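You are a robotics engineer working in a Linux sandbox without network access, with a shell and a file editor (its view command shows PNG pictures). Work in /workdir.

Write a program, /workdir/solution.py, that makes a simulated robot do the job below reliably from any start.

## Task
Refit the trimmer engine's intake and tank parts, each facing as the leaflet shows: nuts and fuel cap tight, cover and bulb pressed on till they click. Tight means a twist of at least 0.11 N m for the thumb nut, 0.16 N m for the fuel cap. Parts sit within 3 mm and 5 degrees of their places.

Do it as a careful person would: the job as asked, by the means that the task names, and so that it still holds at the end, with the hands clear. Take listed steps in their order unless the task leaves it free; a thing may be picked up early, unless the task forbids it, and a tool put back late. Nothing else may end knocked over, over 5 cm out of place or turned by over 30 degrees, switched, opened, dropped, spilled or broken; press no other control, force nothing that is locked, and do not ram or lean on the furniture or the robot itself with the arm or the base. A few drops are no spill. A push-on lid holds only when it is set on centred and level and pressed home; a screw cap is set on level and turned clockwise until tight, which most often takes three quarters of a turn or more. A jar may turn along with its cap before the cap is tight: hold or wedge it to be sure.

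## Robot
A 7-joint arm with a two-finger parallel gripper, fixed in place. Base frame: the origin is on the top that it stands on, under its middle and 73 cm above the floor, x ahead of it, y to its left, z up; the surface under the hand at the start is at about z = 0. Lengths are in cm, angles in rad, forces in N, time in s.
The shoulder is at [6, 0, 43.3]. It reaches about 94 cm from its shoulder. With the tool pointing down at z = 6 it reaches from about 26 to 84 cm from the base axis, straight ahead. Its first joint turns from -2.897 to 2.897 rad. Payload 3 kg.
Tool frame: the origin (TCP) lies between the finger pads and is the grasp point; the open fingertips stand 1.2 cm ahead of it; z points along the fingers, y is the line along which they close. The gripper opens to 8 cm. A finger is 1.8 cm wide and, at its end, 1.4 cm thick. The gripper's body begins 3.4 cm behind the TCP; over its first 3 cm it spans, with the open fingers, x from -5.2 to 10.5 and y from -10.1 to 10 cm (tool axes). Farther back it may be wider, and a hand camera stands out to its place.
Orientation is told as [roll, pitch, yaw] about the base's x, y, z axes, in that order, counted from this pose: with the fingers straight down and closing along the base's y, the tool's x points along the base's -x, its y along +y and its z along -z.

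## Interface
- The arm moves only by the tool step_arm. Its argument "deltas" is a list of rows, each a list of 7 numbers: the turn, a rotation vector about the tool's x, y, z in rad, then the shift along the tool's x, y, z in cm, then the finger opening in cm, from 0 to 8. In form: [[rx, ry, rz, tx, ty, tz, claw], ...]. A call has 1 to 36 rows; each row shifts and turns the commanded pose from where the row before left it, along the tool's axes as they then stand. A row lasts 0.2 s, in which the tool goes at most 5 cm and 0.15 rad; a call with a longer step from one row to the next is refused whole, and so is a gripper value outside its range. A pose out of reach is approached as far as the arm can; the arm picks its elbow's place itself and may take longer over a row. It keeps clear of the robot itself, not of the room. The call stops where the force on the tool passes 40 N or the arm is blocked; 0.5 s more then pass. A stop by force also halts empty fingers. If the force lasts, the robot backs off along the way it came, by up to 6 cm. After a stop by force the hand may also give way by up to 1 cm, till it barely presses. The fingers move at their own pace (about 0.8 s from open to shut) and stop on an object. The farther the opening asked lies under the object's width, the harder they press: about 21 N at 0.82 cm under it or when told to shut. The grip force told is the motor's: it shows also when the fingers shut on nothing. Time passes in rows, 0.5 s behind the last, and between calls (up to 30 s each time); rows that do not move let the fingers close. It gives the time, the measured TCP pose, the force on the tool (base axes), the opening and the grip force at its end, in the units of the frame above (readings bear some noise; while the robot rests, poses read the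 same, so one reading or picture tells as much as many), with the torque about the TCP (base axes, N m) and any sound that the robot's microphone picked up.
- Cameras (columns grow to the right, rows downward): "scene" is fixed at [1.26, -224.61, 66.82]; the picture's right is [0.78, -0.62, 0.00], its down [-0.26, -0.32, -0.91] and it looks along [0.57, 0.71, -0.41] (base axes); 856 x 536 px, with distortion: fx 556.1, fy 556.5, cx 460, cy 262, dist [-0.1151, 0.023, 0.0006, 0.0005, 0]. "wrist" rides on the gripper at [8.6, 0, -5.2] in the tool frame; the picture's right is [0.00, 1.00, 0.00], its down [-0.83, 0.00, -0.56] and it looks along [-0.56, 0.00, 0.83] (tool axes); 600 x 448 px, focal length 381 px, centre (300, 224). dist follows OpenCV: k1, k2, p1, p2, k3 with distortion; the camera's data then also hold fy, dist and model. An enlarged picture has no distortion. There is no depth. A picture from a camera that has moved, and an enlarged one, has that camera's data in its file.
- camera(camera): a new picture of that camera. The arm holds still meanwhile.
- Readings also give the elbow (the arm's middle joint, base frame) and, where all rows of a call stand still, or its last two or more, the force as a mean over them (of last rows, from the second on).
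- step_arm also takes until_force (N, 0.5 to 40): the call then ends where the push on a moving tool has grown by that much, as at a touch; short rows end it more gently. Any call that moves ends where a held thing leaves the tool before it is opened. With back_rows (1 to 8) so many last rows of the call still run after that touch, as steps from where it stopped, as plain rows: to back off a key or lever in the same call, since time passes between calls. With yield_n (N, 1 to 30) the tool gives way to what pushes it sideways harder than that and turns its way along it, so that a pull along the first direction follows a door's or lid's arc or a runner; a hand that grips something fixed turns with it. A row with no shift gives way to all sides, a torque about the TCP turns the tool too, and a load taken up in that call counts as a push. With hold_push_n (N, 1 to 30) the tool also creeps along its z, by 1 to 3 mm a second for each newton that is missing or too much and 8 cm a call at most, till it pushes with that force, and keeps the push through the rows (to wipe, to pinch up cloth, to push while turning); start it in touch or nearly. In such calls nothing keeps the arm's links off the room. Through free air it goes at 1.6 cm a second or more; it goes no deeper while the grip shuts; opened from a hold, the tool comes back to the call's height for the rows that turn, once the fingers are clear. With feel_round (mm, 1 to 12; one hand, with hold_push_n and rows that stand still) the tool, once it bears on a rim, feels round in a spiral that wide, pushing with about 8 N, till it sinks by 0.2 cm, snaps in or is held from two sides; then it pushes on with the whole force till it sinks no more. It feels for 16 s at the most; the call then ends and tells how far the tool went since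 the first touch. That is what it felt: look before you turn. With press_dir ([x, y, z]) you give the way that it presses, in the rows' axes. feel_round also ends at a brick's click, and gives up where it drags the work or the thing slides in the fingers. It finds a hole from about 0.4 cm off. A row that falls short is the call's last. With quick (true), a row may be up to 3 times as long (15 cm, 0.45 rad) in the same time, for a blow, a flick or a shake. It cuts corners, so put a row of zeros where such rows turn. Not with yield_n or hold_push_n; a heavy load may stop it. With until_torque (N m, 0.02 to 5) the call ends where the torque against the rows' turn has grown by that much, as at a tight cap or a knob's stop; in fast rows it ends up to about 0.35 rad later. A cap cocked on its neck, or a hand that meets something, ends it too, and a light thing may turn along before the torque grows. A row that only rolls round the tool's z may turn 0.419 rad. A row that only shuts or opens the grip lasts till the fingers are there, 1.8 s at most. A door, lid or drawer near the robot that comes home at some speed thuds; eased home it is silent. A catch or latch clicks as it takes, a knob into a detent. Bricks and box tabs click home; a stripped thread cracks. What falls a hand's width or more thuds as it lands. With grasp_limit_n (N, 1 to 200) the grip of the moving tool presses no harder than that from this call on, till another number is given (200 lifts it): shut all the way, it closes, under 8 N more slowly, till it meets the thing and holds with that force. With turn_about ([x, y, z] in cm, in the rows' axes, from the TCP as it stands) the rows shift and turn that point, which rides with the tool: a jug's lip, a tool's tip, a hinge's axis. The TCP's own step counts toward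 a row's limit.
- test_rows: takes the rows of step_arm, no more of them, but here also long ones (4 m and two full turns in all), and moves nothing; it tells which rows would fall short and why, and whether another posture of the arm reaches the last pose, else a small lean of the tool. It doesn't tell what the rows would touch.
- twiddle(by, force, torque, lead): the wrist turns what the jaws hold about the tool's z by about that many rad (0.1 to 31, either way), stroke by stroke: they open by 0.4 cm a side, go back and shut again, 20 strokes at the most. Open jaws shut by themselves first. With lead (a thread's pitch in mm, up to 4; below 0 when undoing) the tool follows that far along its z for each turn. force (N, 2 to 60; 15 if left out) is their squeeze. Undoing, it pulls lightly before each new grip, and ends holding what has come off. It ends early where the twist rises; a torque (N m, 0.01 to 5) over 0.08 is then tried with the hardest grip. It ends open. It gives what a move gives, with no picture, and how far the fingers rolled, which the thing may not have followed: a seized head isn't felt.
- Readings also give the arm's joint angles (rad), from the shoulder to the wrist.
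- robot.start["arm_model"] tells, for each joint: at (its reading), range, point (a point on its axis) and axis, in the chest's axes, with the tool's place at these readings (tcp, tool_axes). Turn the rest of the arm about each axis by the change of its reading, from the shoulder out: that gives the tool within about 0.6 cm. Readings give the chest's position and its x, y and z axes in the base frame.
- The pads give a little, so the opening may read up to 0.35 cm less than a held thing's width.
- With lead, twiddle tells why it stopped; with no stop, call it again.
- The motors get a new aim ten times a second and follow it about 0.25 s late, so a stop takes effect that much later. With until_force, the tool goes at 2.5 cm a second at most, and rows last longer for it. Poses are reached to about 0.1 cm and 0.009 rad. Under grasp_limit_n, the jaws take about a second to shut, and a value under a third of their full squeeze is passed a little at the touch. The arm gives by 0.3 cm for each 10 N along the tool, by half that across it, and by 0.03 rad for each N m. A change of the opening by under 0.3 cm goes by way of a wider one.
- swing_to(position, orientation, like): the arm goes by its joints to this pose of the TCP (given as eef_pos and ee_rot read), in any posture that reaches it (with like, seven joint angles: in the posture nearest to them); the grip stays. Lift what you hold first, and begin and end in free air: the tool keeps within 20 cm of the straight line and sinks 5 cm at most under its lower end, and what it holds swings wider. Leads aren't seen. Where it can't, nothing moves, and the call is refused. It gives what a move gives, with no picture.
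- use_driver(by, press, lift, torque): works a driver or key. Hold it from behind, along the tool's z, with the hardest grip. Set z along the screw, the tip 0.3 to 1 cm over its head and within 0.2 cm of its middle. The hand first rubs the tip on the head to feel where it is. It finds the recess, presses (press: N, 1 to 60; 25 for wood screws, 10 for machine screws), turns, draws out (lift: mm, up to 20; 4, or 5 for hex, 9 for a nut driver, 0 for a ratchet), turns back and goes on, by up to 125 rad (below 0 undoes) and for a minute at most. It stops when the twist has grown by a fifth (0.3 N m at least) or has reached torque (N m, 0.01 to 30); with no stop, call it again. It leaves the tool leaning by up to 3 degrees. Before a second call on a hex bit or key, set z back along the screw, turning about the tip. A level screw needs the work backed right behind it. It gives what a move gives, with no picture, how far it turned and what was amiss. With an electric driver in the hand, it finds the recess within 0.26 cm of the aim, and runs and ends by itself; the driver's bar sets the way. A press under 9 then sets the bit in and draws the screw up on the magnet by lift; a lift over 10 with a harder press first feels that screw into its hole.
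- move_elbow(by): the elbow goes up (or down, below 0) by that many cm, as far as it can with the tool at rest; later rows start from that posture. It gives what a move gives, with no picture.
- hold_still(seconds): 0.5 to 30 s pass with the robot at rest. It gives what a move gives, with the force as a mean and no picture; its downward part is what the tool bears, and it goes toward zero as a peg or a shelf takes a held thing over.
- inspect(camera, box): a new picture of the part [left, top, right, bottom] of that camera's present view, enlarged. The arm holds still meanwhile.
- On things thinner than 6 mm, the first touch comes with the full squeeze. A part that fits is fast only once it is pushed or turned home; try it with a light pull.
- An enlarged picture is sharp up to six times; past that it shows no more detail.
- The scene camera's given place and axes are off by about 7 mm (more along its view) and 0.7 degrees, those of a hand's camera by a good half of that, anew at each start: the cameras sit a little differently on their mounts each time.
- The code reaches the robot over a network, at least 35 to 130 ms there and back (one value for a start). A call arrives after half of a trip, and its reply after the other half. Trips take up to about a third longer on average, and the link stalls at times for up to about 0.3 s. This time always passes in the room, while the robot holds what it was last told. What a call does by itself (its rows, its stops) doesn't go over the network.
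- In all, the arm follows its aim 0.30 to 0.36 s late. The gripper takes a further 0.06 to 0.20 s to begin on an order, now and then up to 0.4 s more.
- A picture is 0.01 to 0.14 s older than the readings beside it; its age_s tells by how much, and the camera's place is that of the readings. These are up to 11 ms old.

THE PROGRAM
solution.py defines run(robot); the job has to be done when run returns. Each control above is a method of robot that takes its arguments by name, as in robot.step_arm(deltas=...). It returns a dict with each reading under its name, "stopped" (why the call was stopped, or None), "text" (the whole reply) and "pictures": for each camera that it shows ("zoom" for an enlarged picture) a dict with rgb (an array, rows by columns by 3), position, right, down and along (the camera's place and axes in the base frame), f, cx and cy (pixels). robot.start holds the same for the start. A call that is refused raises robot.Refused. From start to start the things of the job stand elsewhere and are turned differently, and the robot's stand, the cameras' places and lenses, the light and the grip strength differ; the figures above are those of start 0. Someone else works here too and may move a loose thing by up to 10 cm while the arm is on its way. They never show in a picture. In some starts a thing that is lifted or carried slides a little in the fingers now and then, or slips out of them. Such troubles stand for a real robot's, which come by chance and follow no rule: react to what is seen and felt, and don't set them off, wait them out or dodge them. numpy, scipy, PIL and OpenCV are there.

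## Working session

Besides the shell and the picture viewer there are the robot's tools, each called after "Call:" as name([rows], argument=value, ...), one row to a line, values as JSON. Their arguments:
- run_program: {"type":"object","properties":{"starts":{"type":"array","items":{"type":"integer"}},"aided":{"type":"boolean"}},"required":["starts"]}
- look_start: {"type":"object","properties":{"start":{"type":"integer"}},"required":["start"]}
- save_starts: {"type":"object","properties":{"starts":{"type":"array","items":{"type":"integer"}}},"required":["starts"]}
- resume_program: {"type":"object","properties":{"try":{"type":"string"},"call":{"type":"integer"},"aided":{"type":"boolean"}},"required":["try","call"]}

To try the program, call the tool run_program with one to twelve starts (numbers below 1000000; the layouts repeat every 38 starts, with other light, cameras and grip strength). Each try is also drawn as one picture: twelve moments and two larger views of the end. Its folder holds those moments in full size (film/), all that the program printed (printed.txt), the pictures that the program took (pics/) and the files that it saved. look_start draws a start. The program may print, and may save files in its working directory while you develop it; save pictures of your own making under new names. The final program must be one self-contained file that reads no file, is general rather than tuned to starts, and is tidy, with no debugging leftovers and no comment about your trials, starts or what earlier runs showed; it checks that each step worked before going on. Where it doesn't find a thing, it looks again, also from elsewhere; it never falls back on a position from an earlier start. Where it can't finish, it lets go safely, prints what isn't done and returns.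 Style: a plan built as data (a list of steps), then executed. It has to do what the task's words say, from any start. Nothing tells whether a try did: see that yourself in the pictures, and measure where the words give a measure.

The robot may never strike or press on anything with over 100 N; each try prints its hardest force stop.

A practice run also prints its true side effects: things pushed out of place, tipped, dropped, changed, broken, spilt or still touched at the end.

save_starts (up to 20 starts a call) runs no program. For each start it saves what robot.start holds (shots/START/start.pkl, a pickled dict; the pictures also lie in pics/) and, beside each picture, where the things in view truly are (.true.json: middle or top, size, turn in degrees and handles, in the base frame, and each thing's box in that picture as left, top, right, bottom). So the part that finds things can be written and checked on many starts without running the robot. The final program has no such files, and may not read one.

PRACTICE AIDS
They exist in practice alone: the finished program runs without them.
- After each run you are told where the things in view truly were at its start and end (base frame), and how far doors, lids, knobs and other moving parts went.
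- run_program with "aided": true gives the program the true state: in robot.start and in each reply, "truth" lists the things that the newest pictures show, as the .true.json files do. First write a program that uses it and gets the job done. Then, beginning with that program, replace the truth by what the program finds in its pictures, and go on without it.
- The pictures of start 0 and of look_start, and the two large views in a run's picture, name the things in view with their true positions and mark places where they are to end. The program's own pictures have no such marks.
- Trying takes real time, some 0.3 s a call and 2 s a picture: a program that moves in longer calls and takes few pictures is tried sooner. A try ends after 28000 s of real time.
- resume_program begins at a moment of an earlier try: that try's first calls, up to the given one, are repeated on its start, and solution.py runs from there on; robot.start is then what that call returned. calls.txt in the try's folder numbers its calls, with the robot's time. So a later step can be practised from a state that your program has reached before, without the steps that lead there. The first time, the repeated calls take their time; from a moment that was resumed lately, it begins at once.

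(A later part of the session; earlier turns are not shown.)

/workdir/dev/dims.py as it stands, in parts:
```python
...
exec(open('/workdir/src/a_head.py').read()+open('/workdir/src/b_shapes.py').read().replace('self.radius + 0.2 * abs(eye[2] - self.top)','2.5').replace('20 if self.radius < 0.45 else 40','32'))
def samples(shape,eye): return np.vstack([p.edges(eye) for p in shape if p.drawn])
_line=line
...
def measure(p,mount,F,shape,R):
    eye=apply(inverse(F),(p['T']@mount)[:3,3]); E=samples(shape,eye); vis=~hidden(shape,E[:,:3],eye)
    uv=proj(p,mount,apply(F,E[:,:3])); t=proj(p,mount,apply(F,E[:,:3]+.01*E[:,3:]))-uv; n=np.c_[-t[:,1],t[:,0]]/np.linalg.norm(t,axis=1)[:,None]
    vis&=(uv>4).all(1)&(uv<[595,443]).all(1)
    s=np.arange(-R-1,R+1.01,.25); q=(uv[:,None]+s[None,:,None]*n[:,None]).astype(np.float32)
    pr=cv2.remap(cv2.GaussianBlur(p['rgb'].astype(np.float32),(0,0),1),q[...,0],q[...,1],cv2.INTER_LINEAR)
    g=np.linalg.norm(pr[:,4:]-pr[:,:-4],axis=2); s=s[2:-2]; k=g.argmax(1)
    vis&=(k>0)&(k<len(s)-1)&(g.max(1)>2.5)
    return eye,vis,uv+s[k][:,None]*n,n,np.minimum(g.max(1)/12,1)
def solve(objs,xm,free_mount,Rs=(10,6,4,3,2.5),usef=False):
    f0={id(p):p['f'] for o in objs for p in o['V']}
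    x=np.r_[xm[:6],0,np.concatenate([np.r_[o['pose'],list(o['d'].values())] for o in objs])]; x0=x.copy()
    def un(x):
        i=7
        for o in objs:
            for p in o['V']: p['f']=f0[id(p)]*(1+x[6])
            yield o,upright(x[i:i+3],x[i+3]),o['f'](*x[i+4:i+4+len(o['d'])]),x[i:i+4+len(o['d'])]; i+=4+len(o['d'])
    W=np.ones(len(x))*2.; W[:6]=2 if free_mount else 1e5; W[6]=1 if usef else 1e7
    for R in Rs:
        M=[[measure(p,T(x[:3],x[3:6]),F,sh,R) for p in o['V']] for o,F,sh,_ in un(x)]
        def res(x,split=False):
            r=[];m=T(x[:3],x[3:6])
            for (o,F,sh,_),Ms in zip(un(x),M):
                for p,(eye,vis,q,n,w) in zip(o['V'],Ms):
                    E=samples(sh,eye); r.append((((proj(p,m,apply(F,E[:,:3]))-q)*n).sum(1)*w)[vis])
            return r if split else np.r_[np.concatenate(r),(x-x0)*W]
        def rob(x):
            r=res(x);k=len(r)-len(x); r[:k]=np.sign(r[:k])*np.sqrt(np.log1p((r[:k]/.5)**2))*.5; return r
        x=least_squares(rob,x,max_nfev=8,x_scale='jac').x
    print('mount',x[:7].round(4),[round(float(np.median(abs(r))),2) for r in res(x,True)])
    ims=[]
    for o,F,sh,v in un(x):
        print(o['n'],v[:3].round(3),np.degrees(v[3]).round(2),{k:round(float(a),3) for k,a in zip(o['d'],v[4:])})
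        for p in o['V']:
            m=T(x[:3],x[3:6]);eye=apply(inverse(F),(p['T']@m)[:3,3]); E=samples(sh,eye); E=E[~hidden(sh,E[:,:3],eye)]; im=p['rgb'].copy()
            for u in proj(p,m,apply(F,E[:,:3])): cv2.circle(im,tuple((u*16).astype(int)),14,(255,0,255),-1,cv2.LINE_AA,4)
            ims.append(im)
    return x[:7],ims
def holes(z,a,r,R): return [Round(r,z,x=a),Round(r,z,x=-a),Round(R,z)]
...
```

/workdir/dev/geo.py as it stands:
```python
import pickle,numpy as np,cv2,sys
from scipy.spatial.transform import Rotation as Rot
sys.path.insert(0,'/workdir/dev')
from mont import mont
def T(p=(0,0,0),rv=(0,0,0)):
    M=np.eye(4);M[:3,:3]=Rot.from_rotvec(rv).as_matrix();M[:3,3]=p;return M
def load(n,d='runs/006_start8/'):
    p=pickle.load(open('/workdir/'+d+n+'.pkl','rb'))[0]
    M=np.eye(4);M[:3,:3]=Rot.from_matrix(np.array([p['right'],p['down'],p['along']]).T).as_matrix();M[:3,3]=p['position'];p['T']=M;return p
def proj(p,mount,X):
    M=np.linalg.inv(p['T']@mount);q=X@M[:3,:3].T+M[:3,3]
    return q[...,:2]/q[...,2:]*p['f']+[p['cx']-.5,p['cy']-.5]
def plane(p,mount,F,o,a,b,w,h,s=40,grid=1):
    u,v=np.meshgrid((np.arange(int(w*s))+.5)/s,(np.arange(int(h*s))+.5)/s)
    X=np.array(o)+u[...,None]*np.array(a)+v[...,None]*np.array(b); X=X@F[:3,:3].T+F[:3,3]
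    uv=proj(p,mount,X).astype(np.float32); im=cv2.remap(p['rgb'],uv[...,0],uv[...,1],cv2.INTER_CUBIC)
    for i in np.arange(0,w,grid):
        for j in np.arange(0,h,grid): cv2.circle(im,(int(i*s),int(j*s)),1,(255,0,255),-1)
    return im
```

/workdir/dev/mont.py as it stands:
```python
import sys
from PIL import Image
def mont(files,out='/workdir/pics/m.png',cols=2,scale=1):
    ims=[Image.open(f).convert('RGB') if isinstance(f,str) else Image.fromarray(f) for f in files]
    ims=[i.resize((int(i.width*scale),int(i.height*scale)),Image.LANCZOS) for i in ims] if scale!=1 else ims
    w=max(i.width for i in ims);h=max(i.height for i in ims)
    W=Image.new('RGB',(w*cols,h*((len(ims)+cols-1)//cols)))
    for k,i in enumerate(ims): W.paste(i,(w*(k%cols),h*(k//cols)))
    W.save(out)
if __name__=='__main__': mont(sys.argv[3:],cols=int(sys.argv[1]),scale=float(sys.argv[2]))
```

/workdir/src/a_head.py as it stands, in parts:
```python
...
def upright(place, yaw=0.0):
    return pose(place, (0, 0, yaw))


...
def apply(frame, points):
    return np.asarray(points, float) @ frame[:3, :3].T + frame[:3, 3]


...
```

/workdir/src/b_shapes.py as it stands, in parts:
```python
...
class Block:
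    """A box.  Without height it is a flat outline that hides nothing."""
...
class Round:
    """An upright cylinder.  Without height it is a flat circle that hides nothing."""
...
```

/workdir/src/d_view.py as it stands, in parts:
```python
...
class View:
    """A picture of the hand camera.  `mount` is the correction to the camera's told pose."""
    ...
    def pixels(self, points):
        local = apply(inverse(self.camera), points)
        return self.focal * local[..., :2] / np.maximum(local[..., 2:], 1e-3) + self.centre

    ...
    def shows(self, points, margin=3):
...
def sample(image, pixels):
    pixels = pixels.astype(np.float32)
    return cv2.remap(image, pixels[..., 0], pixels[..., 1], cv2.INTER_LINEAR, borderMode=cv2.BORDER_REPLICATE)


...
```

View /workdir/pics/m.png

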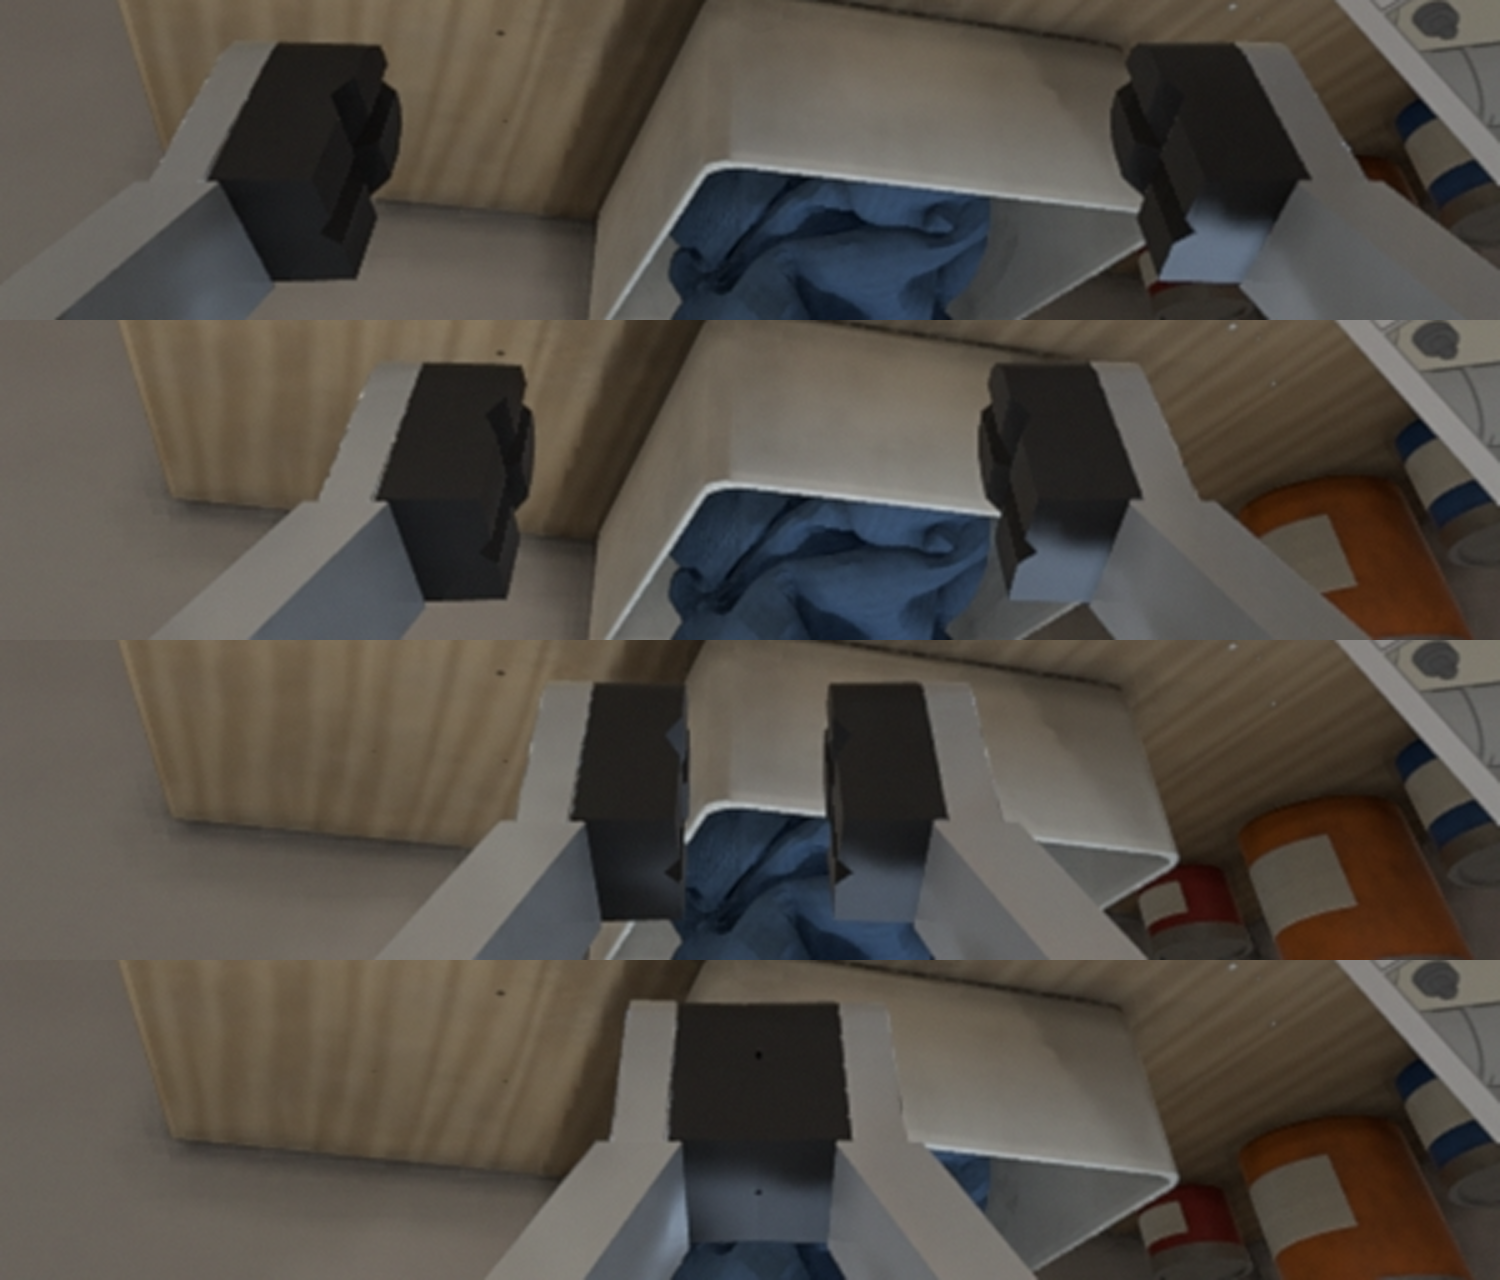

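```bash
cd /workdir/dev; python3 - <<'E'
s=open('dims.py').read()
s=s.replace("x=least_squares(rob,x,max_nfev=8,x_scale='jac').x","x=least_squares(res,x,loss='cauchy',f_scale=R/5,max_nfev=30).x")
s=s.replace("W=np.ones(len(x))*2.; W[:6]=2 if free_mount else 1e5; W[6]=1 if usef else 1e7","W=np.ones(len(x))*2.; K=np.ones(len(x)); K[:7]=0; K[9]=0 if FIXZ else 1")
s=s.replace("            r=[];m=T(x[:3],x[3:6])","            x=x0+(x-x0)*K;r=[];m=T(x[:3],x[3:6])").replace("f_scale=R/5,max_nfev=30).x","f_scale=R/5,max_nfev=30).x; x=x0+(x-x0)*K")
s=s.replace("def samples(","FIXZ=True\n_l=load\ndef load(n):\n    p=_l(n);b=pickle.load(open('/workdir/dev/bias8.pkl','rb'))[1];p['T'][:3,:3]=T(rv=-b[3:])[:3,:3]@p['T'][:3,:3];p['T'][:3,3]-=b[:3];return p\ndef samples(")
s=s.replace("cv2.GaussianBlur(p['rgb'].astype(np.float32),(0,0),1)","16*np.sqrt(6+cv2.GaussianBlur(p['rgb'].astype(np.float32),(0,0),1))").replace("im=p['rgb'].copy()","im=(255*(p['rgb']/255)**.6).astype(np.uint8)")
open('dims.py','w').write(s)
E
cat > dims3.py <<'E'
from dims import *
x=np.array([-0.0718,-0.0198,-0.3088,-0.0022,0.0021,-0.0009]); Y=np.radians(45)
def O(n,s,p,f,**d): return dict(n=n,V=[load(f'{s}{i}_{n}') for i in range(3)],pose=[p[0],p[1],p[2]-.03,Y],f=f,d=d)
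plate=lambda l,w,h,a,r,R:[Block(l,w,h,0)]+holes(h,a,r,R)
objs=[O('gasket','l',(38,-15,3),plate,l=5.6,w=3.2,h=.15,a=2,r=.32,R=.65),
O('carb','l',(28.96,-7.78,1.2),lambda pl,pw,pt,pb:plate(5.4,3.2,2.8,2,.32,.65)+[Block(pl,pw,pt,pb)],pl=3.4,pw=3.9,pt=2.55,pb=.25),
O('choke','l',(43.19,-9.84,3),lambda h,lw,lt,lb,kl,kw,kt,kb,kx:plate(5.6,3.4,h,2,.32,.65)+[Block(2.2,lw,lt,lb,3.9),Block(kl,kw,kt,kb,kx)],h=.45,lw=1,lt=.42,lb=.03,kl=.7,kw=1.6,kt=1.5,kb=0.05,kx=5.25),
O('box','l',(25.5,4.2,1.2),lambda l,w,h,hf,l2,w2,h2,l3,w3:[Block(l,w,h,0),Block(l2,w2,h2),Block(l3,w3,h2)]+holes(h+hf,2,.32,.65),l=8.8,w=5.4,h=.8,hf=0,l2=8.2,w2=4.8,h2=1.4,l3=7.8,w3=4.4),
O('strainer','r',(83.4,30.45,1.2),lambda R,h,hb,r,ri:[Round(R,h,hb),Round(r,hb,0),Round(ri,h)],R=1.55,h=2.5,hb=1.7,r=1.12,ri=.97),
O('nut','r',(73.17,20.16,1.2),lambda R,h,ri,R2:[Round(R,h,0),Round(ri,h),Round(R2,.2,0)],R=.74,h=1.8,ri=.27,R2=.78),
O('cover','r',(61.5,38.9,1.2),lambda l,w,h,sl,sw,sp,l2,w2:[Block(l,w,h-.25,0),Block(l2,w2,h)]+[Block(sl,sw,h,x=sp*i) for i in range(-4,5)],l=8.8,w=5.4,h=2.8,sl=.28,sw=3.05,sp=.67,l2=8.35,w2=4.95),
O('cap','r',(77.8,38.25,1.2),lambda R,h:[Round(R,h,0)],R=2.13,h=2.65),
O('bulb','r',(71.05,44.95,1.2),lambda R,h,r:[Round(R,h,0),Round(r,h+.7,h)],R=1.17,h=1.2,r=.97)]
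ims=[]
for o in objs:
    _,im=solve([o],x,False,Rs=(7,5,4,3,2.5,2.5)); ims+=im
mont([ims[i] for i in (3,6,9,10,11,12,18,19)],cols=4,scale=.75)
E
python3 dims3.py | sed 's/mount.*\] \[/ [/'
```

```text
 [0.56, 0.28, 0.46]
gasket [ 38.018 -14.991   2.97 ] 44.94 {'l': 5.578, 'w': 3.135, 'h': 0.142, 'a': 2.005, 'r': 0.311, 'R': 0.638}
 [0.53, 0.28, 0.48]
carb [28.963 -7.778  1.17 ] 45.01 {'pl': 3.365, 'pw': 3.879, 'pt': 2.584, 'pb': 0.245}
 [0.35, 0.27, 0.38]
choke [43.189 -9.847  2.97 ] 45.04 {'h': 0.478, 'lw': 0.969, 'lt': 0.468, 'lb': 0.057, 'kl': 0.633, 'kw': 1.32, 'kt': 1.456, 'kb': 0.07, 'kx': 5.264}
 [0.47, 0.25, 0.33]
box [25.437  4.256  1.17 ] 45.04 {'l': 8.752, 'w': 5.361, 'h': 0.848, 'hf': -0.0, 'l2': 8.205, 'w2': 4.753, 'h2': 1.392, 'l3': 7.815, 'w3': 4.423}
 [0.62, 0.21, 1.14]
strainer [83.383 30.394  1.17 ] 44.82 {'R': 1.642, 'h': 2.556, 'hb': 1.766, 'r': 1.196, 'ri': 1.041}
 [0.29, 0.49, 0.28]
nut [73.179 20.176  1.17 ] 45.73 {'R': 0.897, 'h': 1.801, 'ri': 0.283, 'R2': 0.989}
 [0.47, 0.27, 0.24]
cover [61.485 38.872  1.17 ] 45.02 {'l': 8.638, 'w': 5.229, 'h': 2.875, 'sl': 0.285, 'sw': 3.009, 'sp': 0.674, 'l2': 8.286, 'w2': 4.898}
 [0.65, 1.09, 0.49]
cap [77.827 38.264  1.17 ] 45.02 {'R': 2.132, 'h': 2.69}
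 [0.45, 0.66, 0.96]
bulb [71.077 44.975  1.17 ] 45.07 {'R': 1.205, 'h': 1.153, 'r': 0.99}
```

View /workdir/pics/m.png

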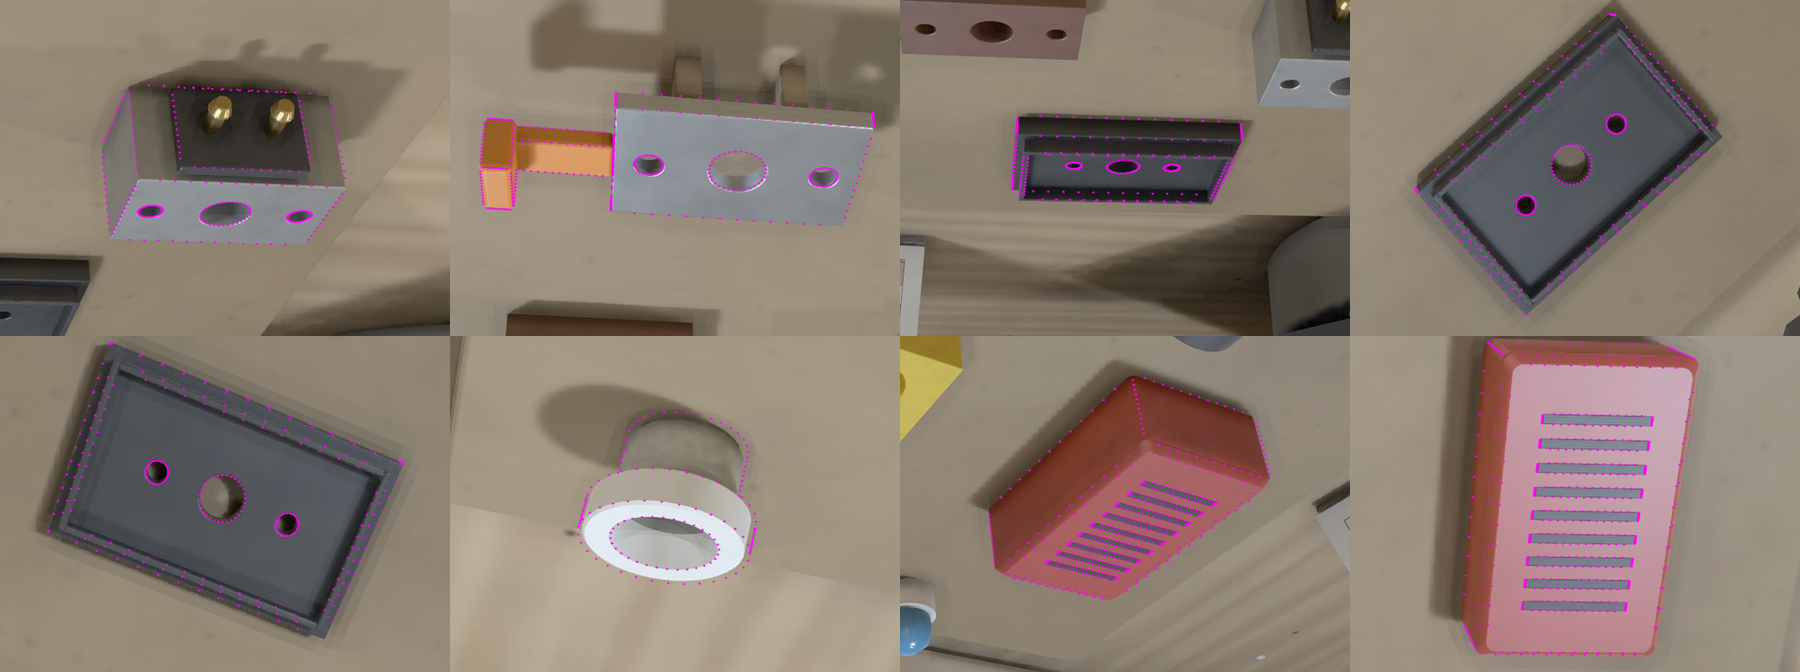

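```bash
cd /workdir/dev; cat > col.py <<'E'
import pickle,sys
from mont import mont
for f in ('a_head','b_shapes','d_view'): exec(open(f'/workdir/src/{f}.py').read())
P=dict(gasket=[38,-15,3.15],spacer=[37.5,0,2.8],carb=[28.96,-7.8,4],choke=[43.2,-9.8,3.5],box=[25.5,4.2,2],filter=[68.9,30.8,3.2],strainer=[83.4,30.4,3.7],nut=[73.2,20.2,3],cover=[61.5,38.9,4],cap=[77.8,38.2,4],bulb=[71.1,44.9,3.4],tank=[56.5,10.5,9.5])
rows={k:[] for k in P}
for s in range(40):
    v=View(pickle.load(open(f'/workdir/shots/{s}/start.pkl','rb'))['pictures']['wrist'],np.eye(4))
    for k,p in P.items():
        if v.shows(np.array([p]),8)[0]:
            g=np.linspace(-1,1,64)*(7 if k=='tank' else 3 if k in('nut','bulb','strainer') else 5); X=np.stack([*np.meshgrid(g,-g),np.zeros((64,64))],-1)
            rows[k].append(sample(v.rgb,v.pixels(apply(upright(p,np.pi/4),X))).astype(np.uint8))
ims=[]
for k,r in rows.items(): ims+=(r+[np.zeros((64,64,3),np.uint8)]*26)[:26]
mont(ims,cols=26)
E
python3 col.py
```

```text
(no output)
```

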